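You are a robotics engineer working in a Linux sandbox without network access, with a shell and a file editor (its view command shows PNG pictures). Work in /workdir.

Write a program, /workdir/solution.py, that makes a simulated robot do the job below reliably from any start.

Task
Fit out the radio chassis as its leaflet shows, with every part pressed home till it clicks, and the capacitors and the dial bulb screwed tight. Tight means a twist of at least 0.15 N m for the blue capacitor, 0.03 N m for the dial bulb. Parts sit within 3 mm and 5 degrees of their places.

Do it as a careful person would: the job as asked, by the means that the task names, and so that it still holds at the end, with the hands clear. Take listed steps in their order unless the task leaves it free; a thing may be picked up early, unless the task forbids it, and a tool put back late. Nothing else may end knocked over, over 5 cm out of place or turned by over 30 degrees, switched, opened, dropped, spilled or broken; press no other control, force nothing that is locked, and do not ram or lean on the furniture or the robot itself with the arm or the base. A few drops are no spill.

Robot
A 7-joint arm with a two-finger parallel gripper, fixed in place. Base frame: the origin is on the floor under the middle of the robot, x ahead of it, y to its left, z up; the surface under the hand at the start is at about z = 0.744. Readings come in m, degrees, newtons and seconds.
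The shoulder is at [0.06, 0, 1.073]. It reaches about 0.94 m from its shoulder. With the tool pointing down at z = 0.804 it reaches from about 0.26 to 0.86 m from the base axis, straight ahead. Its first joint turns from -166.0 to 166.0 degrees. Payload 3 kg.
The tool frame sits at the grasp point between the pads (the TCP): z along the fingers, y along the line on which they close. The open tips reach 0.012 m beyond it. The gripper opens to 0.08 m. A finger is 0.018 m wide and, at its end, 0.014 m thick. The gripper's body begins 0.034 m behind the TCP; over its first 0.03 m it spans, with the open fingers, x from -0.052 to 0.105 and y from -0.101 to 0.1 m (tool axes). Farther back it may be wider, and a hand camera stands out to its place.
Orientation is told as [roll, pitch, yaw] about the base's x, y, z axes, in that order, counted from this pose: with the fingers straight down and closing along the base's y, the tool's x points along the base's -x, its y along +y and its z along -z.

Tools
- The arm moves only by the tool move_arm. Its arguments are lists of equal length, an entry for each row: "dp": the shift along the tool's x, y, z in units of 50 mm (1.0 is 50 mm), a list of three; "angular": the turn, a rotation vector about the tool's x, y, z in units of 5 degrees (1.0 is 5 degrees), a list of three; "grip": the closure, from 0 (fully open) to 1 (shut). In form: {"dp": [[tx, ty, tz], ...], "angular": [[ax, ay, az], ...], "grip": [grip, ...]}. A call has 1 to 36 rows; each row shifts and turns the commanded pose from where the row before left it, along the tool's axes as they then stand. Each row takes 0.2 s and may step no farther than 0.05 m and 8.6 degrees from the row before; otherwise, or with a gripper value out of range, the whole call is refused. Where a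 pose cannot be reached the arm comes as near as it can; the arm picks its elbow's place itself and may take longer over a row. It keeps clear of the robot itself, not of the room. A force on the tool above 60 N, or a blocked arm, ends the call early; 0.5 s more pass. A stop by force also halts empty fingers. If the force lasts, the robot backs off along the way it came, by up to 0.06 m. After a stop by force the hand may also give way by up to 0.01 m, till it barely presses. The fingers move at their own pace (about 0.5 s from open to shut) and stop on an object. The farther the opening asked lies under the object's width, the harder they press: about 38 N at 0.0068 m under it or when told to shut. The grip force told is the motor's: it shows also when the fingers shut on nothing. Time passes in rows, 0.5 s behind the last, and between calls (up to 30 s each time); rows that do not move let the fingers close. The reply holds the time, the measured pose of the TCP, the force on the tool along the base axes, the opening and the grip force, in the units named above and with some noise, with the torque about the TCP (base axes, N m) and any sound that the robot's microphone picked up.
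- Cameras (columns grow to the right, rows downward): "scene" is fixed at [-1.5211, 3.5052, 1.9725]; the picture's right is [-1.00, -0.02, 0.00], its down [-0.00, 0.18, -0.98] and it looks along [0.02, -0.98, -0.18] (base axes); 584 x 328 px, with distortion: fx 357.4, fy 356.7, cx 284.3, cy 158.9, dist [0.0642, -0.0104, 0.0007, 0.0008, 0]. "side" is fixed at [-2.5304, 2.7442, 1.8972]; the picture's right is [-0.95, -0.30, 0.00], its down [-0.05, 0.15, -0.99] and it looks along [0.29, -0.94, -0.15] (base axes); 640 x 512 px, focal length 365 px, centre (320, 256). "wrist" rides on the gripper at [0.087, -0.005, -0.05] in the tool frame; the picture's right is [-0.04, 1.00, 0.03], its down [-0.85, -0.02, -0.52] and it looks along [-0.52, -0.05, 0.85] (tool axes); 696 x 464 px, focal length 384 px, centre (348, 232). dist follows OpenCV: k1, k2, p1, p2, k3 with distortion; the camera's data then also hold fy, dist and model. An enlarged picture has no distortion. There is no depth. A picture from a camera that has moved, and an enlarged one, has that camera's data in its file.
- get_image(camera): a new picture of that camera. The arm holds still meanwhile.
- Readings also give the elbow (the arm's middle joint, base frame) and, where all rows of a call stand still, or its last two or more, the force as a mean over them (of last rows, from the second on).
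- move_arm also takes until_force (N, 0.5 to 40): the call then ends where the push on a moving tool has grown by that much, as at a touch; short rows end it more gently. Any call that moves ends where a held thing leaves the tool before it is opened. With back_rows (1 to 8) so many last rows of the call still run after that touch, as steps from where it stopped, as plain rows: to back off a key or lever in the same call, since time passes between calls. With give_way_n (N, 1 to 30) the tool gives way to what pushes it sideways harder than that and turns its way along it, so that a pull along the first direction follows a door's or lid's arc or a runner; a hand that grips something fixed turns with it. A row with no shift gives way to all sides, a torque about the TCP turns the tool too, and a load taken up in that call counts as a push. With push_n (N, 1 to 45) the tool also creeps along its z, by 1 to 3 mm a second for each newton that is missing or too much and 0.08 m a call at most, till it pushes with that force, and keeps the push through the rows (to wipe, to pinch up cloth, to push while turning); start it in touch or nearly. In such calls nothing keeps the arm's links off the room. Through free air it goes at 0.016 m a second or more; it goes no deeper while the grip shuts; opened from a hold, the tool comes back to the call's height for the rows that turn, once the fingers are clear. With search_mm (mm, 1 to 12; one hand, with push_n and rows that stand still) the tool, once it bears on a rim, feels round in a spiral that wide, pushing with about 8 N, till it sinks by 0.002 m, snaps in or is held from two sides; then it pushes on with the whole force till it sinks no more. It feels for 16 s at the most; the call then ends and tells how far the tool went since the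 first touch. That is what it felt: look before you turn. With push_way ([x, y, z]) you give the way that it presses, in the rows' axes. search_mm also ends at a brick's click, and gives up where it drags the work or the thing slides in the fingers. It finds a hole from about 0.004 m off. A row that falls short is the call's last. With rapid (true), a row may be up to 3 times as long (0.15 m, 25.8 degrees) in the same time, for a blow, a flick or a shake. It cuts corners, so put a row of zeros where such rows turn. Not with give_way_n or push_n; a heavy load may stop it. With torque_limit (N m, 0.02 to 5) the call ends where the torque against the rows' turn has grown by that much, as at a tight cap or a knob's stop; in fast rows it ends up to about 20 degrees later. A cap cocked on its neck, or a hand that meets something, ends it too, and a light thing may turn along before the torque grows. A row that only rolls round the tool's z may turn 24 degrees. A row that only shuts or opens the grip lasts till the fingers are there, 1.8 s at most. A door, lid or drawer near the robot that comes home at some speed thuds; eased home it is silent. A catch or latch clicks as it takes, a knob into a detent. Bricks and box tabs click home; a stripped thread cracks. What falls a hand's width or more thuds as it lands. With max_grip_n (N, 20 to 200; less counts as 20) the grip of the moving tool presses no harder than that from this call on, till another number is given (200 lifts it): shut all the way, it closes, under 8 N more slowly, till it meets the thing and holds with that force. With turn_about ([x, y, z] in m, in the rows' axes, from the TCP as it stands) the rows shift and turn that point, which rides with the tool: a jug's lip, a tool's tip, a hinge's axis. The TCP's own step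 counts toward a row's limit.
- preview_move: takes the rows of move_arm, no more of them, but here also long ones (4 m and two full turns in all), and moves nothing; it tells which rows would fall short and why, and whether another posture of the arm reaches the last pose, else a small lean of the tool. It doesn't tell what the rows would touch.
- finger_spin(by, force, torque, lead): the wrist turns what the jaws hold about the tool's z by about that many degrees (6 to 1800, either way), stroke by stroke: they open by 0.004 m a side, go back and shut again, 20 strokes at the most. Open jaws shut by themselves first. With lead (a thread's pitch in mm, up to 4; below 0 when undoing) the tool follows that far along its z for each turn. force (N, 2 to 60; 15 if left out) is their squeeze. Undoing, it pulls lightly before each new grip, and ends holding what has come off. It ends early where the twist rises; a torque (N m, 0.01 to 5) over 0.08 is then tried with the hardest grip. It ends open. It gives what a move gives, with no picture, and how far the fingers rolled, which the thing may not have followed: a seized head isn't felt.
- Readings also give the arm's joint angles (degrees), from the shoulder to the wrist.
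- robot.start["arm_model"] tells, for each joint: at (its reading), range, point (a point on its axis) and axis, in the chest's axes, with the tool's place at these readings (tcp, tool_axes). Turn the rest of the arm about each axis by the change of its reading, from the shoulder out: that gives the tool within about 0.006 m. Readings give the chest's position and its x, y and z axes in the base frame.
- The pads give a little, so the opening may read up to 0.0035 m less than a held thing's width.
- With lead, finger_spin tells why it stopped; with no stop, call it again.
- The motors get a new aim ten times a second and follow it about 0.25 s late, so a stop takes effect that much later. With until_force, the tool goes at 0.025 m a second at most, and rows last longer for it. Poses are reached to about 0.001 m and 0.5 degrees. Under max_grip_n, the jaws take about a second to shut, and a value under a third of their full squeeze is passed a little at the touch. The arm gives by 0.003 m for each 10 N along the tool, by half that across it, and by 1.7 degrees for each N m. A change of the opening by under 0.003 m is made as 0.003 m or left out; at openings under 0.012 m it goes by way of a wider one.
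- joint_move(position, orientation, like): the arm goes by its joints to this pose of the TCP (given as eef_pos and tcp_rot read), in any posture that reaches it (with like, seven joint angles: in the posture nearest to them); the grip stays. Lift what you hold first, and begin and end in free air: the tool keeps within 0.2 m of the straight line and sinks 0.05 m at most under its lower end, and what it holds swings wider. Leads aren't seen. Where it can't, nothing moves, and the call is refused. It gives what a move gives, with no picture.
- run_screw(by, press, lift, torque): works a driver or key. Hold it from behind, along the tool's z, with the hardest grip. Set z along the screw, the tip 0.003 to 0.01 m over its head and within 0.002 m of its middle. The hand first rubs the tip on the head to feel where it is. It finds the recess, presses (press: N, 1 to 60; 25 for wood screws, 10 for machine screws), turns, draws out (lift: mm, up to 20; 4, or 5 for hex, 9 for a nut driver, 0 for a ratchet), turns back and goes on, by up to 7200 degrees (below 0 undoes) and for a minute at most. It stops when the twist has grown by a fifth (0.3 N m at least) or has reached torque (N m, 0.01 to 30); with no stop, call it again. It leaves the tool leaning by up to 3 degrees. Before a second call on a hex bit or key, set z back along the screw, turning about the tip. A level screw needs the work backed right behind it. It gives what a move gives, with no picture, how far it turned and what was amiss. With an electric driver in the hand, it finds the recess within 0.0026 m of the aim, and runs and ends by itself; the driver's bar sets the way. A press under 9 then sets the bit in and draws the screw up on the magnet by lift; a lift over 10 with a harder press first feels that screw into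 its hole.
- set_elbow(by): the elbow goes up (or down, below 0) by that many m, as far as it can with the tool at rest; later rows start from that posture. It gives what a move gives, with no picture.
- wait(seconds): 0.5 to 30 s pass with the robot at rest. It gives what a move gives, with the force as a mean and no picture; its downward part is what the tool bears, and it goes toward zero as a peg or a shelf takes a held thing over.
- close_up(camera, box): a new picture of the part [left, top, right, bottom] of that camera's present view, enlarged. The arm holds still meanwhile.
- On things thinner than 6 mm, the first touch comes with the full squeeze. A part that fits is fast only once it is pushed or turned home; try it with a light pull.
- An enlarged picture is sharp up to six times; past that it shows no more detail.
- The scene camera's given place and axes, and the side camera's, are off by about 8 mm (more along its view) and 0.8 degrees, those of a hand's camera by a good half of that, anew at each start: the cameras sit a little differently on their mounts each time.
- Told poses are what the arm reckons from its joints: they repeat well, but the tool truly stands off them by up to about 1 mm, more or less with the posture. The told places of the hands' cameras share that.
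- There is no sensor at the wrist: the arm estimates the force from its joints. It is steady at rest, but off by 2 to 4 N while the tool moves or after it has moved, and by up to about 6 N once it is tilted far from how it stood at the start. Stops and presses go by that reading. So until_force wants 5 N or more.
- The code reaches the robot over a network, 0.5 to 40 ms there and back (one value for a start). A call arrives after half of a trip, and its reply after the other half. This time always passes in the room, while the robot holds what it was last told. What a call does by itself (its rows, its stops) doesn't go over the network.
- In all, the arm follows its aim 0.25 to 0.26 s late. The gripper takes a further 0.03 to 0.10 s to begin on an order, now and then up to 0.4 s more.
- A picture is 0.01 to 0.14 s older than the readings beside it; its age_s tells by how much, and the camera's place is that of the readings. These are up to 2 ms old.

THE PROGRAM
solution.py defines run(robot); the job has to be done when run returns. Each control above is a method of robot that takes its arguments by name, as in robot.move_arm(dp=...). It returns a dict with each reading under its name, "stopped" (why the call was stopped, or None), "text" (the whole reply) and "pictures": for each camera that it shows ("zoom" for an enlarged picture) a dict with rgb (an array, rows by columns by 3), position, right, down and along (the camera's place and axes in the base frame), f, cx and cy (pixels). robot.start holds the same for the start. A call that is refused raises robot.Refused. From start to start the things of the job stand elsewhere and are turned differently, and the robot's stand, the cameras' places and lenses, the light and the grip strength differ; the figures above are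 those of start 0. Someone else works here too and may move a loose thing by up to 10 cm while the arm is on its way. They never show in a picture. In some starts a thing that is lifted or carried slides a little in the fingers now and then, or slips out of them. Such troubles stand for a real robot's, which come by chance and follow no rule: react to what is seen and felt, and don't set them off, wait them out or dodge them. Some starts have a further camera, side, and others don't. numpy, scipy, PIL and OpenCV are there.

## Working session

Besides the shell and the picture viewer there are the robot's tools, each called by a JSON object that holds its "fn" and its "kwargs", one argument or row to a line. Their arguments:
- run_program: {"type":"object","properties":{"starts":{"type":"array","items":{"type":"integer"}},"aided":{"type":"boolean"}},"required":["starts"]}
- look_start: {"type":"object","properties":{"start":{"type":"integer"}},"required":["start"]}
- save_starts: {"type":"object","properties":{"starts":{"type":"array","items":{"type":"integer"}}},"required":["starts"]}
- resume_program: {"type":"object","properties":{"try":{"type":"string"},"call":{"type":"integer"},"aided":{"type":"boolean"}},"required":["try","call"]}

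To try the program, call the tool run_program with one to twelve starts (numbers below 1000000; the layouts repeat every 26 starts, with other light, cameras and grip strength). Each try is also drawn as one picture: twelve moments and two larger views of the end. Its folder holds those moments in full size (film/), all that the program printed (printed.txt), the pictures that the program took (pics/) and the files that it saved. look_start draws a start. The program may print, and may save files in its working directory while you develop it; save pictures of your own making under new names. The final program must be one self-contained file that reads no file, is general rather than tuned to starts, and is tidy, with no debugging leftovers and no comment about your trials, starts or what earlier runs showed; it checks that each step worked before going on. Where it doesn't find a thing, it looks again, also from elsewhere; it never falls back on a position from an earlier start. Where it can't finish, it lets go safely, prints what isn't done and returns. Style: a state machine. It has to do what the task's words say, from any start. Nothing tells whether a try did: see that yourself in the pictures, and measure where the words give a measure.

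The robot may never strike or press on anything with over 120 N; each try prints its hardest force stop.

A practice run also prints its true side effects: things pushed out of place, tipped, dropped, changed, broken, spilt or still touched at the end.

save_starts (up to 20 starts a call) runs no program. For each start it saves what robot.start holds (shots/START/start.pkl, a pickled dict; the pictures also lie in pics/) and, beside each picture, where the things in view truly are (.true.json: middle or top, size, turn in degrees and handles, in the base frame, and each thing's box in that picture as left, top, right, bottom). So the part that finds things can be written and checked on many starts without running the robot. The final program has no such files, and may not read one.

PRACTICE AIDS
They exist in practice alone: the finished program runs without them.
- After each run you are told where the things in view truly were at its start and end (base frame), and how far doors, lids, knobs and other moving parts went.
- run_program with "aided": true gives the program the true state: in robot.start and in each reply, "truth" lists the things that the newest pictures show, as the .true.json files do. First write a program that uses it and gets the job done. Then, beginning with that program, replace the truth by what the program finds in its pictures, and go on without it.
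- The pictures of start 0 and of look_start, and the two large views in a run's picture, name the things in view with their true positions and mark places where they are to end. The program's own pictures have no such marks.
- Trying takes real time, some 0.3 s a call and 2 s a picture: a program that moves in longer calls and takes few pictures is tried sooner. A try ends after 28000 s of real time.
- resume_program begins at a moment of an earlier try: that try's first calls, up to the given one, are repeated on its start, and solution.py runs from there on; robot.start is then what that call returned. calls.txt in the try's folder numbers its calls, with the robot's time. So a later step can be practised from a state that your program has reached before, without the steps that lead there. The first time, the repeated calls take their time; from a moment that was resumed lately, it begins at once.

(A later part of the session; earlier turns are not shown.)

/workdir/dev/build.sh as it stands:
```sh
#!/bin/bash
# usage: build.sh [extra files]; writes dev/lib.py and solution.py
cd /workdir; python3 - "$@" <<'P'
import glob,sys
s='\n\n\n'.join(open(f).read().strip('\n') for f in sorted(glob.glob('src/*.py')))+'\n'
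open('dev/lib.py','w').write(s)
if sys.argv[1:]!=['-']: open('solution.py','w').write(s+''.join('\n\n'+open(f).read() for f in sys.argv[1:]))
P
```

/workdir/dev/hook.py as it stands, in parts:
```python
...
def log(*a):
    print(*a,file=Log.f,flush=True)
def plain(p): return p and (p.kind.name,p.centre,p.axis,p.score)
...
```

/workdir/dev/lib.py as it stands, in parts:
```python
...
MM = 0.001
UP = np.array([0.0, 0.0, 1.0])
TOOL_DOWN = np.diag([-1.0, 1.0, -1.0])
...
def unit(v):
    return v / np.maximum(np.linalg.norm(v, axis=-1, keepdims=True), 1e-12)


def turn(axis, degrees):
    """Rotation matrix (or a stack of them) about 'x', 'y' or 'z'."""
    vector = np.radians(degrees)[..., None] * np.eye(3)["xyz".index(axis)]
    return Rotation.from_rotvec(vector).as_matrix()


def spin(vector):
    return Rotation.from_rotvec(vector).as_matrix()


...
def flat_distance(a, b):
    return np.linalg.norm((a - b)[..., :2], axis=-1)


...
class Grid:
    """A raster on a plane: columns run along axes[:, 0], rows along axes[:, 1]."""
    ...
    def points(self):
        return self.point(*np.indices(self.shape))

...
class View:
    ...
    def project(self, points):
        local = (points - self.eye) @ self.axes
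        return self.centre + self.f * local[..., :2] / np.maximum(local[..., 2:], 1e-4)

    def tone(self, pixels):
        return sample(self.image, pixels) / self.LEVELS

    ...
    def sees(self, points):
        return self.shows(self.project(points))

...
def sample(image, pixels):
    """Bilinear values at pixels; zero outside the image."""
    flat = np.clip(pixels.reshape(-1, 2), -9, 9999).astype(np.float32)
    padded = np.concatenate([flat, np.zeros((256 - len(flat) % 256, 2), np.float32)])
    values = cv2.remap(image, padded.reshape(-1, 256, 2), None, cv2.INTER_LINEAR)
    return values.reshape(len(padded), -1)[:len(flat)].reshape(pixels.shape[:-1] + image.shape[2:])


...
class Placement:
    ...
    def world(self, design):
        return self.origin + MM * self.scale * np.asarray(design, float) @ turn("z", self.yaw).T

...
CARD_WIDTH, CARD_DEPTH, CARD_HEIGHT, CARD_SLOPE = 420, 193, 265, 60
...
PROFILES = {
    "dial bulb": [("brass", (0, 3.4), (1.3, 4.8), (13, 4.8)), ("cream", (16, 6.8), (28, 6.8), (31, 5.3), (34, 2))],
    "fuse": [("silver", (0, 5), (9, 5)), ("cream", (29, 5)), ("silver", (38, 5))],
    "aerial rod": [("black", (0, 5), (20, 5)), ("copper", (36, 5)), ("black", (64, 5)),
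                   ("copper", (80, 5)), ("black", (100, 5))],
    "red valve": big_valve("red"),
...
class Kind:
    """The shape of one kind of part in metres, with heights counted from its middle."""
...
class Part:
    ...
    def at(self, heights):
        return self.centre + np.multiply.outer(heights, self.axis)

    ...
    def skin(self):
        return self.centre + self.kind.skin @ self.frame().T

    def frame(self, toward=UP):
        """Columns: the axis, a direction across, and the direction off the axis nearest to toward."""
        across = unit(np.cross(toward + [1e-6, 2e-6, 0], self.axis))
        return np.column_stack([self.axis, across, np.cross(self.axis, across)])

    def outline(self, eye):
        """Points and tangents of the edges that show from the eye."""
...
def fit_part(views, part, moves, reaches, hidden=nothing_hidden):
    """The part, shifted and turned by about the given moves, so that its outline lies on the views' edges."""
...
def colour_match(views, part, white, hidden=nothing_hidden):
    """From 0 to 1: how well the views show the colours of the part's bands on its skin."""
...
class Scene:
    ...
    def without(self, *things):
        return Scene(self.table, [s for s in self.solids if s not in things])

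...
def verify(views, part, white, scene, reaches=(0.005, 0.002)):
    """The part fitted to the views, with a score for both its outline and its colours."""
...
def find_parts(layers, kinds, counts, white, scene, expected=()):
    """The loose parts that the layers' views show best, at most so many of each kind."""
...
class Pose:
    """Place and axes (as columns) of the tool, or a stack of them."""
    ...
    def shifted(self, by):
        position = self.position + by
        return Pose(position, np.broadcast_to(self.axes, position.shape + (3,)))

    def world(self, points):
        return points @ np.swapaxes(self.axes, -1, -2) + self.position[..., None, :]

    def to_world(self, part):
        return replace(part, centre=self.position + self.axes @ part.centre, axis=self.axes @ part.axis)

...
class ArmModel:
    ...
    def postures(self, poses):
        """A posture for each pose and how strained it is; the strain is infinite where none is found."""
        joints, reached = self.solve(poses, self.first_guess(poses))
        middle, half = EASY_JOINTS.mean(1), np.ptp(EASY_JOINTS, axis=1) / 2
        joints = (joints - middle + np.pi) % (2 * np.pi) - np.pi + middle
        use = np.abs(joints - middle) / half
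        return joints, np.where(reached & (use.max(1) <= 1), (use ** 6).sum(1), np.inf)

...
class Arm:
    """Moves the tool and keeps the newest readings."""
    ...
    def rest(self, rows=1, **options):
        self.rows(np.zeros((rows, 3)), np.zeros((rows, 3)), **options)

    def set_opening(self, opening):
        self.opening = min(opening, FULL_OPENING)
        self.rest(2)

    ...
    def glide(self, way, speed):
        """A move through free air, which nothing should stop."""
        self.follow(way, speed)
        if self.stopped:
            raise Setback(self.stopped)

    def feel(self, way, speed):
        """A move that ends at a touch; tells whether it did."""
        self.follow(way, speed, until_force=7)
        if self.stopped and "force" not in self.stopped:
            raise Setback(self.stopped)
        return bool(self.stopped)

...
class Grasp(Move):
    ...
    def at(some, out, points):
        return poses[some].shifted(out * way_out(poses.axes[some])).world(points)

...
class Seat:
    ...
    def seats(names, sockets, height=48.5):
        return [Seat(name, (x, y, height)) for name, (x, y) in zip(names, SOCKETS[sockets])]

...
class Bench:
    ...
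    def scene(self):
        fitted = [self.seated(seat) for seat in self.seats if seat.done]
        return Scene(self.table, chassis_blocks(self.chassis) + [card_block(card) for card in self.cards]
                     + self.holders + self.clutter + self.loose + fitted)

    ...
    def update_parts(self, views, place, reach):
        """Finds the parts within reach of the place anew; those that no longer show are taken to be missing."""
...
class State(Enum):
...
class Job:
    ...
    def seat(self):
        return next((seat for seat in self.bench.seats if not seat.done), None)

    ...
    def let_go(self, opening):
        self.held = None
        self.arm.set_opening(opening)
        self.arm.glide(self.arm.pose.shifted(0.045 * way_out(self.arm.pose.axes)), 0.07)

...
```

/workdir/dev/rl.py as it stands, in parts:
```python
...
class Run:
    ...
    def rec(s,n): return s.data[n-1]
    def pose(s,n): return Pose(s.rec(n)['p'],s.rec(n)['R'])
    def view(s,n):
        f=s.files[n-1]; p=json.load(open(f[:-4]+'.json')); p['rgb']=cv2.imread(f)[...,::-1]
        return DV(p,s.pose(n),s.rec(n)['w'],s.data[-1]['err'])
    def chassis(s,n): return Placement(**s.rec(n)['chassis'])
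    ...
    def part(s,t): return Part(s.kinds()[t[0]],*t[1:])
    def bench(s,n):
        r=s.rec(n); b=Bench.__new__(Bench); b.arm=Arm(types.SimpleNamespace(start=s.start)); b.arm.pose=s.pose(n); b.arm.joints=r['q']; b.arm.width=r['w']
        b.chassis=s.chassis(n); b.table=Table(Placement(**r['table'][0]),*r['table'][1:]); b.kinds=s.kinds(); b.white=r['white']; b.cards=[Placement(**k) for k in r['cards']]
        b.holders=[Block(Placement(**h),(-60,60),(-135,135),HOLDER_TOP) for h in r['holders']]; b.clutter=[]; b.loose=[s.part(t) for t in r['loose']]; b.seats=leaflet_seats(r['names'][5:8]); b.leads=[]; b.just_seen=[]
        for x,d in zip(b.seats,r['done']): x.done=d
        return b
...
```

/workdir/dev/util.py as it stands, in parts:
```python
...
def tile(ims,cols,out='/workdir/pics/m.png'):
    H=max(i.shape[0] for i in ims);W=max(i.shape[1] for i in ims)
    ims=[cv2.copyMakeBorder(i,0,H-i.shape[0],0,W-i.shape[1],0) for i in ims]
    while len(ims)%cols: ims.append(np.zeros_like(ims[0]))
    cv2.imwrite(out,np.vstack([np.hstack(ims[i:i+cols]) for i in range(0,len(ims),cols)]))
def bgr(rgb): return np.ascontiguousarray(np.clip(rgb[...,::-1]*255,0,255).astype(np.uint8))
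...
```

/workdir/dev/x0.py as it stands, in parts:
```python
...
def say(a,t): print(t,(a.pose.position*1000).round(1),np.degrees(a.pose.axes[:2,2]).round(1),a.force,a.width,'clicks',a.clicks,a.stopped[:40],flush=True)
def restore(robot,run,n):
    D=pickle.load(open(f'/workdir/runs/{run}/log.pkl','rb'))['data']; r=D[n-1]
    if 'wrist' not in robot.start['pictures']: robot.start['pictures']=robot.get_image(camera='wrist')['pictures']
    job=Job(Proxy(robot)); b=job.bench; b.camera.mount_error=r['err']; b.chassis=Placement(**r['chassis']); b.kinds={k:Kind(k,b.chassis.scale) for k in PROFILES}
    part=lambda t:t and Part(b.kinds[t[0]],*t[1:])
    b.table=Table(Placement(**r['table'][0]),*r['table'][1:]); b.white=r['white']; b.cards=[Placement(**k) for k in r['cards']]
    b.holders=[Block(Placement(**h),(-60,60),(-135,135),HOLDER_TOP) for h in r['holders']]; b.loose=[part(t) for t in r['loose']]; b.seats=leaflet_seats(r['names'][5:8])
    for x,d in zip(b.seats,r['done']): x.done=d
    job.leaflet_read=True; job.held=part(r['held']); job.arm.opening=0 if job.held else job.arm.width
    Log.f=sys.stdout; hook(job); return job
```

```bash
cd /workdir && head -12 runs/026_start7/printed.txt | grep -v "#" | cut -c1-150; sed -i "s/Log.f=sys.stdout; hook(job)/Log.f=open('log.txt','w'); hook(job)/" dev/x0.py; cat > dev/x1.py <<'P'
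def run(robot):
    job=restore(robot,'022_start7',253); a=job.arm; b=job.bench
    def press(fs):
        c=a.clicks
        for f in fs:
            if a.clicks==c: a.rest(4,push_n=f); say(a,f'push{f}')
        return a.clicks>c
    def other(ks,p0):
        for k in ks:
            for _ in range(2): a.glide(Pose(np.append(a.pose.position[:2],0.93),a.pose.axes),0.03)
            g=p0.shifted(k*np.array([0.0196,0.119,0])); a.glide(g.shifted(0.08*UP),0.1); a.feel(g.shifted(0.02*UP),0.02); a.feel(g.shifted(-0.006*UP),0.007); say(a,f'down{k}')
            if press([10,18,26]): b.seats[13+k].done=True; break
        job.let_go(0.045)
    other([1],a.pose)
    state=State.CHOOSE
    for _ in range(40):
        state=getattr(job,state.name.lower())()
        if state is State.PRESS:
            p0=a.pose; say(a,f'at {job.seat.place}')
            if press([10,18,26]): job.seat.done=True; job.let_go(0.045)
            elif not b.seats[15].done: other([2],p0)
            else: job.let_go(0.045); break
            state=State.CHOOSE
        if state is State.DONE: break
P
dev/build.sh dev/hook.py dev/x0.py dev/x1.py
```

```text
down2 [724.  -14.5 849.3] [-0.9 -0.8] [-2.  -0.8  2.9] 0.0292 clicks 0 
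push10 [724.  -14.6 849.3] [-1.  -0.7] [-5.  -0.9 10.4] 0.0292 clicks 0 
push18 [724.2 -14.7 849.2] [-0.9 -0.6] [-8.1 -0.8 17.7] 0.0292 clicks 0 
push26 [724.5 -14.9 849.2] [-1.  -0.5] [-11.8  -0.8  25.6] 0.0292 clicks 0 
down1 [ 704.  -133.7  852.7] [-1.1 -0.6] [-2.2  2.2  3.2] 0.0292 clicks 0 stopped in row 19: the force on the tool
push10 [ 704.2 -133.8  852.4] [-1.1 -0.6] [-2.2  2.6  9.8] 0.0292 clicks 0 
```

{"fn": "resume_program", "kwargs": {
  "try": "022_start7",
  "call": 1222,
  "aided": true
}}

```text
start 7: the program ran to its end; ended at 2191 s after 230 calls; force stops 0; side effects: valve screen is still touched; picture: runs/027_start7/film.png
truly, at the start (base frame, m): radio chassis middle [0.644, -0.126, 0.795], turned 80.0 degrees; red valve middle [0.506, 0.17, 0.762], turned 172.0 degrees; gold valve middle [0.826, 0.038, 0.762], turned -128.0 degrees; grey valve middle [0.566, 0.18, 0.762], turned 98.0 degrees; small glass valve middle [0.585, 0.259, 0.756], turned 82.0 degrees; small glass valve middle [0.529, 0.039, 0.756], turned 46.0 degrees; small glass valve middle [0.518, 0.107, 0.756], turned 129.0 degrees; copper coil middle [0.537, 0.269, 0.761], turned 142.0 degrees; copper coil middle [0.502, -0.101, 0.761], turned 167.0 degrees; blue capacitor middle [0.783, -0.274, 0.76], turned -151.0 degrees; dial bulb middle [0.463, -0.215, 0.753], turned 122.0 degrees; black aerial rod middle [0.722, -0.377, 0.774], turned 90.0 degrees
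truly, at the end (base frame, m): radio chassis middle [0.643, -0.125, 0.795], turned 80.0 degrees; screening can middle [0.398, -0.367, 1.038], turned 117.0 degrees; parts holder middle [0.62, -0.377, 0.761], turned -90.0 degrees
down1 [ 704.  -134.   850.4] [-1.1 -0.6] [-0.7 -0.2  0.4] 0.0292 clicks 0 stopped in row 19: the force on the tool
push10 [ 704.2 -134.1  850. ] [-1.  -0.4] [-2.1  0.2 10.3] 0.0292 clicks 0 
push18 [ 703.4 -134.6  848.9] [-0.8 -0.4] [-3.9  1.9 17.2] 0.0292 clicks 1 
at (-128, -64, 45.3) [ 683.7 -253.3  848.1] [-1.2 -0.7] [-1.3  2.3  3.5] 0.03 clicks 1 
push10 [ 683.8 -253.6  847.9] [-1.  -0.8] [-2.1  2.7 10.5] 0.03 clicks 1 
push18 [ 684.  -253.7  847.7] [-1.2 -0.7] [-4.9  4.  17.7] 0.03 clicks 1 
push26 [ 683.  -253.8  847.1] [-1.  -0.4] [-14.1   7.4  28.2] 0.03 clicks 2
```

```bash
cd /workdir && cat > dev/x1.py <<'P'
def run(robot):
    a=Arm(robot); a.opening=0; p0=a.pose
    def press(fs):
        for f in fs:
            if not a.clicks: a.rest(4,push_n=f)
    R0=spin(np.cross(p0.axes[:,2],-UP))@p0.axes; c=np.array([0.6832,-0.2535,0.857])
    for yaw in (0,-20,-45,-70,-100,-130,30,70,120):
        for _ in range(2): a.glide(Pose(np.append(a.pose.position[:2],0.857),a.pose.axes),0.03)
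        g=Pose(c,turn('z',float(yaw))@R0); a.glide(g,0.08); a.feel(g.shifted(-0.011*UP),0.005); say(a,f'down{yaw}'); press([12,26]); say(a,'   pressed')
        if a.clicks: break
    a.set_opening(0.045); a.glide(a.pose.shifted(0.06*UP),0.05)
P
dev/build.sh dev/x0.py dev/x1.py; grep -v "^      #" runs/027_start7/log.txt | tail -32 | cut -c1-170; ls pics | head -30
```

```text
[1946s #32 p3 cpu2] INSPECT screening can
   saw screening can s0.57 tilt 89 (true 90) err [ 0.6 -0.3 -0.3]
   grasp screening can use1 c2.7 skew0 lean45 tw0 along19 roll0 bite13 w30.1 open44
[1955s #39 p5 cpu2] PICK screening can
   hover screening can s0.56 tilt 89 (true 90) err [-0.8 -0.4 -0.4] | prior screening can s0.57 tilt 89 (true 90) err [-0.7 -0.1 -0.2] | width 0.03
[1965s #47 p6 cpu2] SET_DOWN screening can
   held screening can s0.76 tilt 3 (true 0) err [-2.2 -0.4  0.8] | prior  [-1.2 -0.6 -0.6] slid 3.1
[1979s #56 p7 cpu3] INSPECT screening can
   saw screening can s0.31 tilt 0 (true 0) err [0.7 0.4 0.9]
   grasp screening can use0 c0.5 skew0 lean90 tw0 along25 roll0 biteinf w30.1 open44
[1988s #63 p9 cpu3] PICK screening can
   hover screening can s0.26 tilt 0 (true 0) err [-1.9  0.7 -0.9] | prior screening can s0.31 tilt 0 (true 0) err [-0.7  0.3 -0.9] | width 0.03
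[1998s #71 p10 cpu3] INSERT screening can
   held screening can s0.61 tilt 1 (true 0) err [-1.7 -0.1 -0.6] | prior  [ 0.2 -0.  -0.3] slid 3.0
   chassis True moved [-0.2 -0.1  0.1] 0.07 err [0.5 0.7]
   held screening can s0.51 tilt 0 (true 1) err [-2.1 -0.  -0.6] | prior  [-2.1 -0.1 -0.4] slid 0.2
   chassis True moved [ 0.3  0.  -0.2] -0.13 err [0.8 0.7]
   short 0.9 aside [1.6 0.3]
[2021s #87 p12 cpu4] INSPECT screening can
   saw screening can s0.63 tilt 89 (true 90) err [0.4 0.4 0.3]
   grasp screening can use2 c11.0 skew90 lean-20 tw180 along0 roll0 bite13 w64.0 open78
[2031s #95 p14 cpu5] PICK screening can
   hover screening can s0.53 tilt 89 (true 90) err [-0.4 -0.3 -0.5] | prior screening can s0.63 tilt 89 (true 90) err [-0.  -0.5 -0.3] | width 0.0544
[2043s #103 p15 cpu5] SET_DOWN screening can
[2058s #110 p15 cpu5] INSPECT screening can
   MISSING {'screening can': 1}
[2066s #117 p17 cpu5] SEARCH screening can
   MISSING {'screening can': 1}
[2078s #129 p21 cpu6] SURVEY screening can
   MISSING {'screening can': 1}
   found [] scale 0.9416955796260787
[2186s #228 p54 cpu13] FINISH screening can
m2.png
n.png
old.png
```

{"fn": "resume_program", "kwargs": {
  "try": "022_start7",
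  "call": 1222
}}

```text
start 7: the program ran to its end; ended at 1990 s after 56 calls; force stops 0; side effects: none; picture: runs/028_start7/film.png
truly, at the start (base frame, m): radio chassis middle [0.644, -0.126, 0.795], turned 80.0 degrees; red valve middle [0.506, 0.17, 0.762], turned 172.0 degrees; gold valve middle [0.826, 0.038, 0.762], turned -128.0 degrees; grey valve middle [0.566, 0.18, 0.762], turned 98.0 degrees; small glass valve middle [0.585, 0.259, 0.756], turned 82.0 degrees; small glass valve middle [0.529, 0.039, 0.756], turned 46.0 degrees; small glass valve middle [0.518, 0.107, 0.756], turned 129.0 degrees; copper coil middle [0.537, 0.269, 0.761], turned 142.0 degrees; copper coil middle [0.502, -0.101, 0.761], turned 167.0 degrees; blue capacitor middle [0.783, -0.274, 0.76], turned -151.0 degrees; dial bulb middle [0.463, -0.215, 0.753], turned 122.0 degrees; black aerial rod middle [0.722, -0.377, 0.774], turned 90.0 degrees
truly, at the end (base frame, m): radio chassis middle [0.643, -0.125, 0.795], turned 80.0 degrees; red valve middle [0.582, -0.126, 0.833], turned -103.0 degrees; gold valve middle [0.591, -0.072, 0.833], turned -99.0 degrees; grey valve middle [0.644, -0.12, 0.833], turned -125.0 degrees; small glass valve middle [0.723, -0.016, 0.82], turned 30.0 degrees; small glass valve middle [0.682, -0.254, 0.82], turned -121.0 degrees; small glass valve middle [0.702, -0.135, 0.82], turned -120.0 degrees; screening can middle [0.462, -0.286, 0.762], turned 57.0 degrees; screening can middle [0.683, -0.254, 0.821], turned 68.0 degrees; copper coil middle [0.693, -0.194, 0.822], turned 41.0 degrees; copper coil middle [0.712, -0.075, 0.822], turned -152.0 degrees; blue capacitor middle [0.654, -0.062, 0.826],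 turned -96.0 degrees; blue capacitor middle [0.663, -0.004, 0.826], turned -150.0 degrees; dial bulb middle [0.635, -0.176, 0.808], turned 10.0 degrees; white fuse middle [0.625, -0.234, 0.805], turned 80.0 degrees; black aerial rod middle [0.567, -0.213, 0.843], turned -100.0 degrees
down0 [ 683.  -253.4  849.2] [0.1 0.3] [0.1 0.8 0.4] 0.0292 clicks 0 stopped in row 11: the force on the tool
   pressed [ 683.8 -253.5  849. ] [0.3 0.1] [-10.1   4.6  27.5] 0.0292 clicks 0 
down-20 [ 683.1 -253.3  851.2] [ 0.2 -0.2] [-1.1 -0.4 -1.4] 0.0292 clicks 0 stopped in row 12: the force on the tool
   pressed [ 683.7 -253.9  848.7] [0.2 0. ] [-10.8   4.4  27. ] 0.0292 clicks 0 
down-45 [ 683.1 -253.5  851.8] [-0.1 -0.2] [-0.3  0.8  2.2] 0.0292 clicks 0 stopped in row 10: the force on the tool
   pressed [ 683.9 -253.6  848.6] [ 0.2 -0.1] [-9.4  3.1 25.3] 0.0292 clicks 0 
down-70 [ 683.5 -253.6  848.5] [-0.2  0.1] [-1.7  0.1 -0.2] 0.0292 clicks 0 stopped in row 13: the force on the tool
   pressed [ 683.6 -253.8  848.4] [ 0.1 -0.1] [-8.9  3.8 25.1] 0.0292 clicks 0 
down-100 [ 683.8 -253.6  848.6] [-0.2  0.1] [-0.8  1.5  1.5] 0.0292 clicks 0 
   pressed [ 683.8 -253.6  848.5] [0. 0.] [-8.7  5.6 25.8] 0.0292 clicks 0 
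down-130 [ 683.6 -253.5  848.6] [-0.1  0.1] [-1.   2.2  3.4] 0.0292 clicks 0 
   pressed [ 683.6 -253.5  848.6] [-0.1  0.1] [-10.3   6.6  26.4] 0.0292 clicks 0 
down30 [ 684.  -253.5  848.8] [-0.1 -0.1] [-1.4  2.6  4.1] 0.0292 clicks 0 
   pressed [ 684.1 -253.6  848.8] [0. 0.] [-11.5   6.5  25.5] 0.0292 clicks 0 
down70 [ 683.1 -253.3  848.5] [0.1 0. ] [-0.3  0.7  4.9] 0.0292 clicks 0 
   pressed [ 683.6 -253.5  848.8] [0. 0.] [-11.2   5.1  26.3] 0.0292 clicks 0 
down120 [ 682.9 -253.8  848.7] [0. 0.] [-2.   2.5  3.9] 0.0292 clicks 0 
   pressed [ 683.4 -253.9  848.7] [ 0.  -0.1] [-8.8  4.6 24.2] 0.0292 clicks 0
```

```bash
cd /workdir && export OMP_NUM_THREADS=1 && cat > dev/t27.py <<'P'
from rl import *
R=Run('022_start7')
n=[r['pic'] for r in R.data if r['state']=='read'][0]
v=R.view(n); card=min(R.bench(n+1).cards,key=lambda c:flat_distance(c.origin,R.chassis(n).origin))
face = turn("z", card.yaw) @ turn("x", CARD_SLOPE)
g=Grid(card.world([0,-CARD_DEPTH/2,0]),face,(-0.22,0.22),(-0.01,0.32),0.4*MM)
im=sample(bgr(v.rgb*1.2),v.project(g.points()))[::-1]
cv2.imwrite('/workdir/pics/m.png',im)
for name in ('022_start7','022_start9'):
    R=Run(name); seen=[]
    for r in R.data[:45]:
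        L=[(t['name'][:9],tuple(np.round(t['centre'][:2],2))) for t in r['truth'] if 'can' in t['name'] or 'glass' in t['name']]
        if len(L)>2 and L not in seen: seen.append(L)
    for L in sorted(seen,key=len)[-3:]: print(name,[(a,float(b[0]),float(b[1])) for a,b in L])
    last=None
    for r in R.data:
        if r['state']=='pick' and r['part'][0] in('glass valve','screening can') and abs(r['part'][2][2])<0.7: print(r['pic'],r['part'][0],r['part'][1].round(2),r['seat']['place'])
P
cd dev && python3 t27.py | cut -c1-260 | head -50
```

```text
022_start7 [('small gla', 0.58, 0.26), ('small gla', 0.53, 0.04), ('small gla', 0.52, 0.11), ('screening', 0.46, -0.29), ('screening', 0.74, -0.49)]
022_start7 [('small gla', 0.53, 0.04), ('small gla', 0.52, 0.11), ('screening', 0.46, -0.29), ('screening', 0.44, -0.41), ('screening', 0.74, -0.49)]
022_start7 [('small gla', 0.58, 0.26), ('small gla', 0.53, 0.04), ('small gla', 0.52, 0.11), ('screening', 0.46, -0.29), ('screening', 0.44, -0.41), ('screening', 0.74, -0.49)]
134 glass valve [0.53 0.04 0.76] (-128, -64, 48.5)
137 glass valve [0.5  0.43 0.76] (-128, -64, 48.5)
147 glass valve [0.52 0.11 0.76] (0, -64, 48.5)
150 glass valve [0.45 0.13 0.76] (0, -64, 48.5)
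199 glass valve [0.59 0.26 0.76] (128, -64, 48.5)
202 glass valve [0.45 0.13 0.76] (128, -64, 48.5)
247 screening can [ 0.44 -0.41  0.76] (-128, -64, 45.3)
022_start9 [('small gla', 0.77, 0.17), ('small gla', 0.77, 0.34), ('small gla', 0.73, 0.22), ('screening', 0.47, -0.16)]
022_start9 [('small gla', 0.77, 0.17), ('small gla', 0.73, 0.22), ('screening', 0.47, -0.16), ('screening', 0.62, -0.33)]
022_start9 [('small gla', 0.77, 0.17), ('small gla', 0.77, 0.34), ('small gla', 0.73, 0.22), ('screening', 0.47, -0.16), ('screening', 0.62, -0.33), ('screening', 0.74, -0.35)]
196 glass valve [0.77 0.34 0.75] (-128, -64, 48.5)
2621 glass valve [0.77 0.17 0.75] (0, -64, 48.5)
2624 glass valve [ 0.49 -0.3   0.75] (0, -64, 48.5)
2636 glass valve [0.73 0.22 0.75] (128, -64, 48.5)
2639 glass valve [ 0.49 -0.3   0.75] (128, -64, 48.5)
2668 screening can [ 0.47 -0.16  0.76] (-128, -64, 45.3)
2679 screening can [ 0.62 -0.33  0.76] (0, -64, 45.3)
2682 screening can [ 0.49 -0.29  0.76] (0, -64, 45.3)
2692 screening can [ 0.74 -0.35  0.76] (128, -64, 45.3)
2695 screening can [ 0.49 -0.3   0.76] (128, -64, 45.3)
```

View /workdir/pics/m.png

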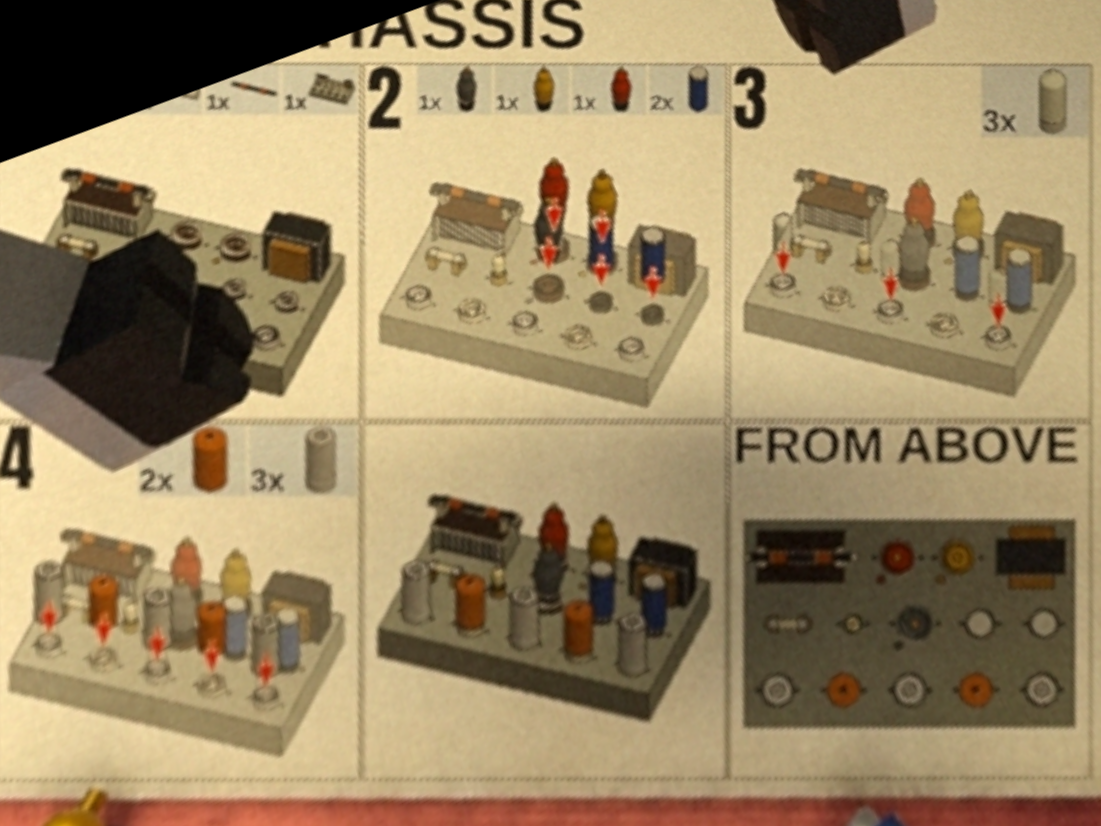

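```bash
cd /workdir
export OMP_NUM_THREADS=1; grep -h -B3 -A6 "shut on nothing" runs/02[12]*/log.txt | cut -c1-190 | head -50; cat > dev/t27.py <<'P'
from rl import *
R=Run('022_start9'); print(R.start['arm_model']['range'])
n=[r['pic'] for r in R.data if r['state']=='pick' and r['pic']>600][0]
b=R.bench(n); p=R.part(R.rec(n)['part']); print(plain(p) if 0 else (p.kind.name,p.centre,p.axis))
for r in (0.24,0.28,0.32,0.36,0.4,0.45):
  for z in (0.79,0.83,0.95):
    P=Pose(np.array([[0.06+r,0,z]]),TOOL_DOWN[None]); q,s=b.arm.model.postures(P); print(r,z,np.degrees(q).round(),s)
P
cd dev; python3 t27.py
```

```text
   saw dial bulb s0.79 tilt 87 (true 90) err [0.3 0.5 0. ]
   grasp dial bulb use2 c9.3 skew0 lean0 tw0 along6 roll0 bite4 w13.3 open27
[172s #130 p42 cpu29] PICK dial bulb
   !! SETBACK the fingers shut on nothing [ 0.208 -0.449  0.747] [-64.  29.  -5. 139.  23.  13. -96.]
[182s #138 p43 cpu29] RECOVER dial bulb
[183s #139 p43 cpu29] INSPECT dial bulb
   saw dial bulb s0.73 tilt 89 (true 90) err [-0.6  0.7  0.5]
   grasp dial bulb use2 c9.1 skew0 lean0 tw0 along6 roll0 bite4 w13.3 open27
[192s #147 p45 cpu30] PICK dial bulb
   hover dial bulb s0.80 tilt 89 (true 90) err [ 0.5  0.4 -0.5] | prior dial bulb s0.73 tilt 89 (true 90) err [ 0.5  0.8 -0.5] | width 0.0115
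--
   saw red valve s0.46 tilt 86 (true 86) err [-0.2  0.2 -0.5]
   grasp red valve use1 c7.0 skew0 lean35 tw0 along26 roll0 bite5 w21.7 open36
[1291s #884 p179 cpu60] PICK red valve
   !! SETBACK the fingers shut on nothing [0.447 0.126 0.772] [ 36.  20. -17. 148. 115.  27.  28.]
[1305s #892 p180 cpu60] RECOVER red valve
[1307s #893 p180 cpu60] INSPECT red valve
   saw red valve s0.48 tilt 88 (true 86) err [-0.5  0.5 -0.2]
   grasp red valve use2 c10.7 skew0 lean0 tw180 along26 roll7 bite5 w21.7 open36
[1315s #900 p182 cpu61] PICK red valve
   hover red valve s0.54 tilt 87 (true 86) err [-0.6  0.5  0.1] | prior red valve s0.48 tilt 88 (true 86) err [-0.   0.7  0.1] | width 0.0226
[[-164.0, 164.0], [-99.0, 99.0], [-164.0, 164.0], [6.0, 174.0], [-164.0, 164.0], [-33.0, 179.0], [-209.0, 119.0]]
('glass valve', array([0.3874, 0.1429, 0.7729]), array([-0.0024, -0.0047,  1.    ]))
0.24 0.79 [[ -0.  -3.   0. 172.  -1.  -1.   1.]] [inf]
0.24 0.83 [[ -0. -25.   0. 172.  -0.  17.  -0.]] [inf]
0.24 0.95 [[ -0. -56.   0. 172.  -0.  54.  -0.]] [inf]
0.28 0.79 [[ -0.   5.   0. 172.  -0.   0.   0.]] [inf]
0.28 0.83 [[ -0.  -9.   0. 172.  -0.  12.   0.]] [inf]
0.28 0.95 [[ -0. -40.   0. 172.  -0.  45.  -0.]] [inf]
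0.32 0.79 [[ -0.   8.   0. 168.  -0.   4.   0.]] [inf]
0.32 0.83 [[ -0.  -3.   0. 170.  -0.  13.   0.]] [inf]
0.32 0.95 [[ -0. -30.   0. 168.  -0.  42.  -0.]] [inf]
0.36 0.79 [[ -0.  11.   0. 162.  -0.   7.   0.]] [inf]
0.36 0.83 [[ -0.   2.   0. 163.  -0.  15.   0.]] [inf]
0.36 0.95 [[ -0. -21.   0. 161.  -0.  40.  -0.]] [1.0211]
0.4 0.79 [[ -0.  14.   0. 155.  -0.  11.   0.]] [1.262]
0.4 0.83 [[ -0.   6.   0. 156.  -0.  18.   0.]] [0.9892]
0.4 0.95 [[ -0. -14.   0. 154.  -0.  40.  -0.]] [0.5027]
0.45 0.79 [[ -0.  19.   0. 146.  -0.  15.   0.]] [0.702]
0.45 0.83 [[ -0.  12.   0. 147.  -0.  21.  -0.]] [0.5063]
0.45 0.95 [[ -0.  -6.   0. 145.  -0.  40.  -0.]] [0.1873]
```

```bash
cd /workdir && export OMP_NUM_THREADS=1; grep -l "shut on nothing" runs/02[12]*/log.txt; ls runs/02[12]*/log.pkl; cat > dev/t27.py <<'P'
from rl import *
# which things moved between pictures without being held
for name in ('021_start4','021_start9','022_start0','022_start4','022_start7','022_start9'):
    if not os.path.exists(f'/workdir/runs/{name}/log.pkl'): continue
    R=Run(name)
    for a,b in zip(R.data,R.data[1:]):
        if b['state']=='pick' and b['pic']<330:
            f=lambda r:min(np.linalg.norm(t['centre']-b['part'][1]) for t in r['truth']) if r['truth'] else 9
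            if f(b)>0.003: print(name,b['pic'],b['part'][0],round(f(a),3),round(f(b),3),b['part'][1].round(3),[(t['name'],t['centre']) for t in b['truth'] if t['name'].split()[-1]==b['part'][0].split()[-1]])
P
cd dev; python3 t27.py | cut -c1-250; grep -c MISSING ../runs/02[12]*/log.txt;  grep -h -B2 -A4 MISSING ../runs/02[12]*/log.txt | grep -v "^      #" | cut -c1-150 | head -50
```

```text
runs/022_start4/log.txt
runs/022_start9/log.txt
runs/021_start4/log.pkl
runs/021_start9/log.pkl
runs/022_start4/log.pkl
runs/022_start7/log.pkl
runs/022_start9/log.pkl
022_start4 43 dial bulb 0.001 0.063 [ 0.202 -0.45   0.737] [('dial bulb', [0.183, -0.51, 0.737])]
../runs/021_start4/log.txt:0
../runs/021_start9/log.txt:0
../runs/022_start0/log.txt:0
../runs/022_start4/log.txt:0
../runs/022_start7/log.txt:2
../runs/022_start9/log.txt:0
   check glass valve s0.54 tilt 1 (true 1) err [ 1.9  0.3 -0.5] design [ -0.3 -64.3  77. ]
[1312s #788 p157 cpu71] INSPECT glass valve
   MISSING {'glass valve': 1}
[1326s #796 p159 cpu72] SEARCH glass valve
   MISSING {'glass valve': 1}
[1339s #808 p163 cpu73] SURVEY glass valve
   found [('screening can', 0.64), ('screening can', 0.57), ('screening can', 0.53), ('coil', 0.51), ('coil', 0.5), ('glass valve', 0.37)] scale 0.941
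[1449s #907 p196 cpu86] INSPECT glass valve
   saw coil s0.58 tilt 89 (true 90) err [1.  0.7 0.8]
```

```bash
cd /workdir && export OMP_NUM_THREADS=1; cat > dev/t27.py <<'P'
from rl import *
R=Run('022_start7'); b=R.bench(158); p=[p for p in b.loose if p.kind.name=='glass valve'][0]; print(p.centre,p.axis,[t for t in R.rec(158)['truth'] if 'glass' in t['name']])
V=[R.view(n) for n in (158,159)]
print([v.sees(p.at(np.array([-0.5,0,0.5])*p.kind.length)) for v in V])
q=verify(V,p,b.white,b.scene.without(p)); print(q.score,q.centre,colour_match(V,q,b.white))
b.update_parts(V,p.centre,0.075); print([(x.kind.name,round(x.score,2),x.centre.round(3)) for x in find_parts.debug])
P
cd dev; python3 t27.py | cut -c1-450; python3 rl.py 022_start7 158 159 160 161
```

```text
[0.6629 0.6314 0.757 ] [-0.9622 -0.2722 -0.0018] []
[array([ True,  True,  True]), array([ True,  True,  True])]
0.10401806416889593 [0.662  0.6304 0.7517] 0.9062961813337965
[('glass valve', 0.0, array([0.614, 0.53 , 0.757])), ('glass valve', 0.0, array([0.614, 0.53 , 0.757])), ('glass valve', 0.0, array([0.61 , 0.546, 0.757])), ('glass valve', np.float64(0.09), array([0.671, 0.633, 0.752])), ('glass valve', np.float64(0.12), array([0.721, 0.608, 0.756])), ('glass valve', 0.0, array([0.608, 0.554, 0.757])), ('glass valve', np.float64(0.15), array([0.716, 0.623, 0.756])), ('glass valve', 0.0, array([0.61 , 0.546, 0.75
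```

View /workdir/pics/m.png

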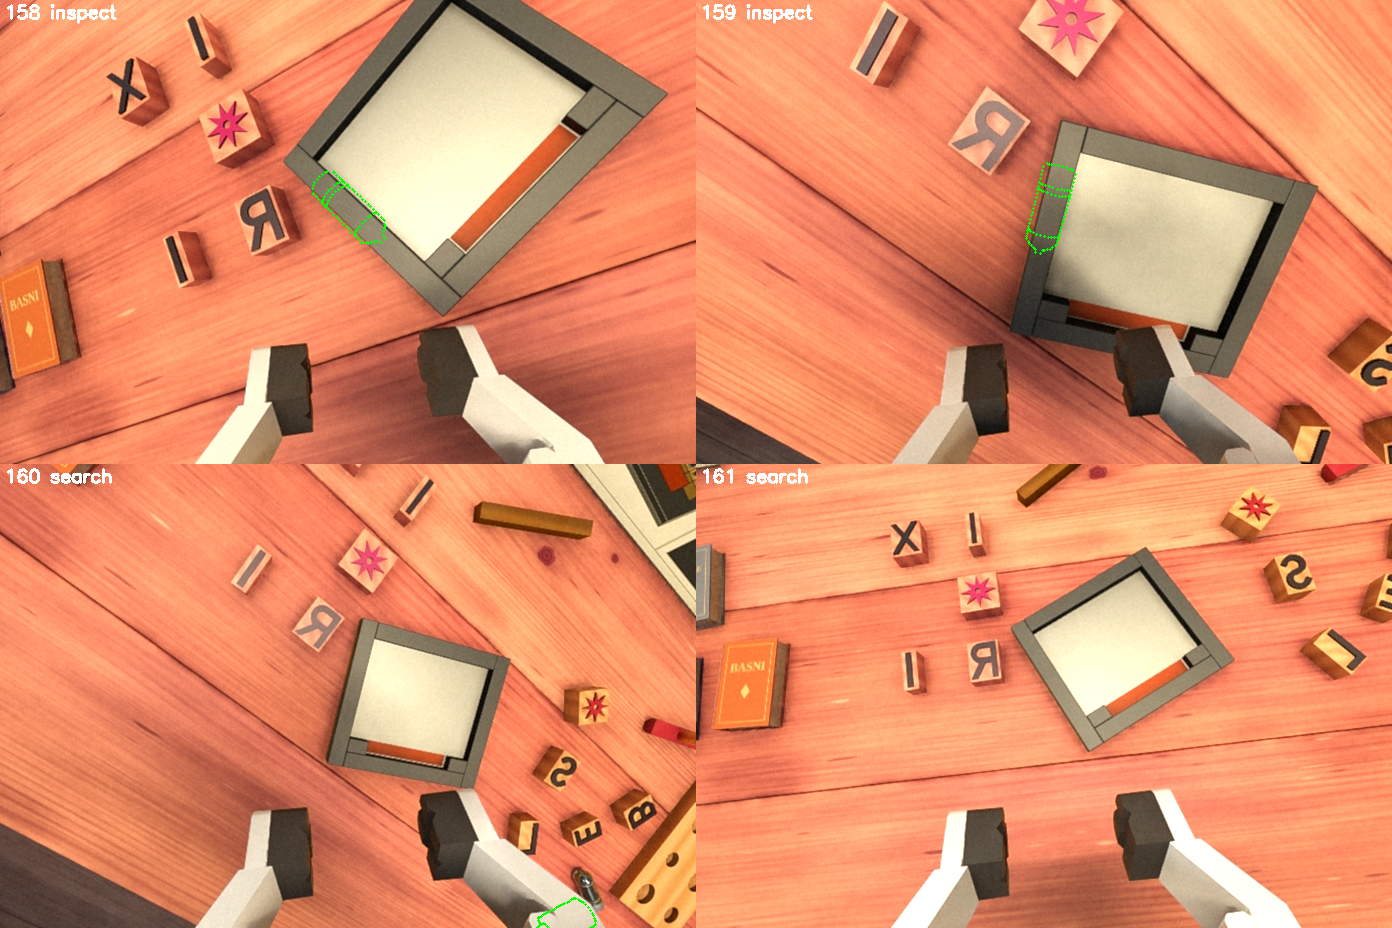

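```bash
cd /workdir && export OMP_NUM_THREADS=1; cat > dev/t27.py <<'P'
from rl import *
ims=[]
for name,ns in (('022_start7',(249,250,251,253)),('022_start9',(2670,2671,2672,2674))):
  R=Run(name)
  for n in ns:
    r=R.rec(n); v=R.view(n); p=R.pose(n).to_world(R.part(r['held'])) if r['held'] else R.part(r['part'])
    if not r['held']: p=fit_part([v],p,np.diag([0.003,0.003,0.0002,0.005,0.005,0]),(0.003,0.0015))
    print(n,r['state'],round(p.score,2),round(colour_match([v],p,r['white']),2))
    u=v.project(p.outline(v.eye)[0]); c=(u.max(0)+u.min(0))/2; h=np.ptp(u,axis=0).max()*0.6; k=170/h
    M=np.array([[k,0,170-k*c[0]],[0,k,170-k*c[1]]]); im=cv2.warpAffine(bgr(v.rgb*1.1),M,(340,340),flags=cv2.INTER_CUBIC); i2=im.copy()
    for w in u: cv2.circle(i2,np.int32((M@[*w,1]).round()),1,(0,255,0),-1)
    ims+=[im,i2]
tile(ims,4)
P
cd dev; python3 t27.py
```

```text
249 inspect 0.49 0.41
250 inspect 0.67 0.81
251 pick 0.54 0.5
253 insert 0.5 0.71
2670 set_down 0.69 0.95
2671 inspect 0.3 0.41
2672 inspect 0.17 0.7
2674 insert 0.36 0.6
```

View /workdir/pics/m.png

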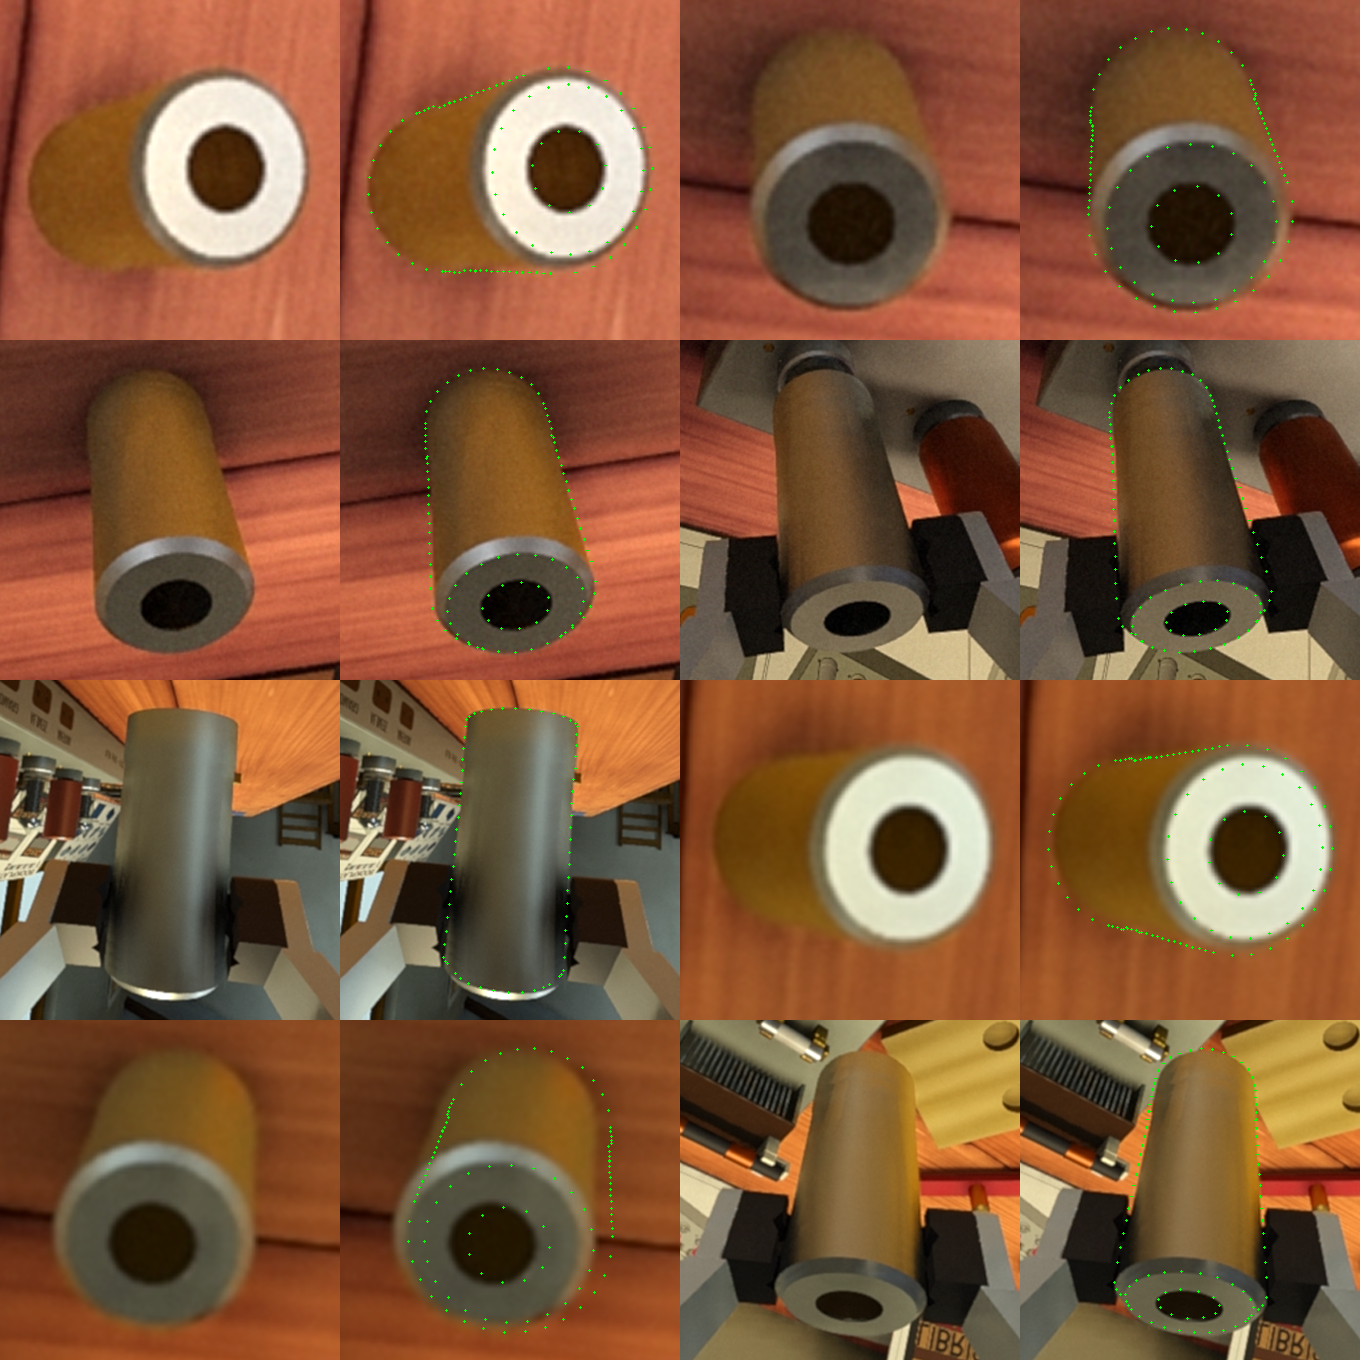

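```bash
cd /workdir && export OMP_NUM_THREADS=1; cat > dev/t27.py <<'P'
from rl import *
import lib
D=[]
for name in ('022_start7','022_start9'):
  R=Run(name)
  for r in R.data:
    if r['state'] in('pick','insert') and r['part'][0]=='screening can' and r['part'][2][2]>0.9:
        n=r['pic']; D.append((R.view(n),R.pose(n).to_world(R.part(r['held'])) if r['held'] else R.part(r['part']),R.chassis(n).scale,r['white'],r['state']))
D=D[:5]+D[-9:]
def prof(x): return [("hollow", (0, 15)), ("tin", (0, x[0]), (x[1]-x[2], x[0])),("silver", (x[1], x[0]-x[3])),("mirror", (x[1], x[4])), ("hole", (x[1], 0.1))]
def ev(x):
    lib.PROFILES['screening can']=prof(x); K={s:Kind('screening can',s) for s in {d[2] for d in D}}
    return [fit_part([v],replace(p,kind=K[s]),np.diag([0.001,0.001,0.001,0.01,0.01,0]),(0.003,0.0015,0.001)) for v,p,s,_,_ in D]
f=lambda x:np.mean([p.score for p in ev(x)])
x=np.array([16,68,2,2,6.3]); best=f(x); print(best)
for st in (0.4,0.2):
  for i in range(5):
    for sg in (1,-1):
        while True:
            y=x.copy(); y[i]+=sg*st; b=f(y)
            if b<=best: break
            x,best=y,b
  print(x,best)
T={}
for (v,p,s,w,st),q in zip(D,ev(x)):
    print(st,((q.centre-p.centre)*1000).round(1),round(q.score,2))
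    P=q.skin(); N=q.kind.skin_normals@q.frame().T; ok=((unit(v.eye-P)*N).sum(1)>0.2)&v.sees(P); t=v.tone(v.project(P))-[v.lightness,*w[1:]]
    for b in range(5): T.setdefault(b,[]).append(t[ok&(q.kind.skin_band==b)])
for b,nm in enumerate(sorted(['hollow','tin','silver','mirror','hole'])):
    t=np.concatenate(T[b]); 
    if len(t): print(nm,t.mean(0).round(2),t.std(0).round(2))
P
cd dev; python3 t27.py
```

```text
0.6279087277261154
[15.6 68.8  2.   2.4  6.7] 0.7627820867126418
[15.6 68.6  2.   2.2  6.5] 0.7693025092778456
pick [ 0.3 -0.4 -0.6] 0.76
insert [ 0.4  0.2 -1.5] 0.82
insert [ 0.1  0.2 -0.4] 0.73
insert [-0.1  0.5 -0.4] 0.82
insert [-0.5 -0.  -0.5] 0.7
pick [-0.   0.1 -0.2] 0.75
insert [-0.3  0.1  0.2] 0.8
insert [-0.6 -0.3 -0.3] 0.77
pick [ 0.  -0.2 -0.3] 0.71
insert [-0.   0.3 -0.2] 0.78
insert [-0.5 -0.2  0.3] 0.8
pick [ 0.   0.1 -0.2] 0.77
insert [0.2 0.4 0.5] 0.75
insert [-0.7  0.2 -0.1] 0.79
hole [-1.2   0.09 -0.01] [0.14 0.14 0.11]
mirror [0.   0.02 0.02] [0.18 0.03 0.02]
silver [ 0.12  0.04 -0.03] [0.32 0.16 0.13]
tin [-0.01  0.36  0.37] [0.16 0.11 0.17]
```

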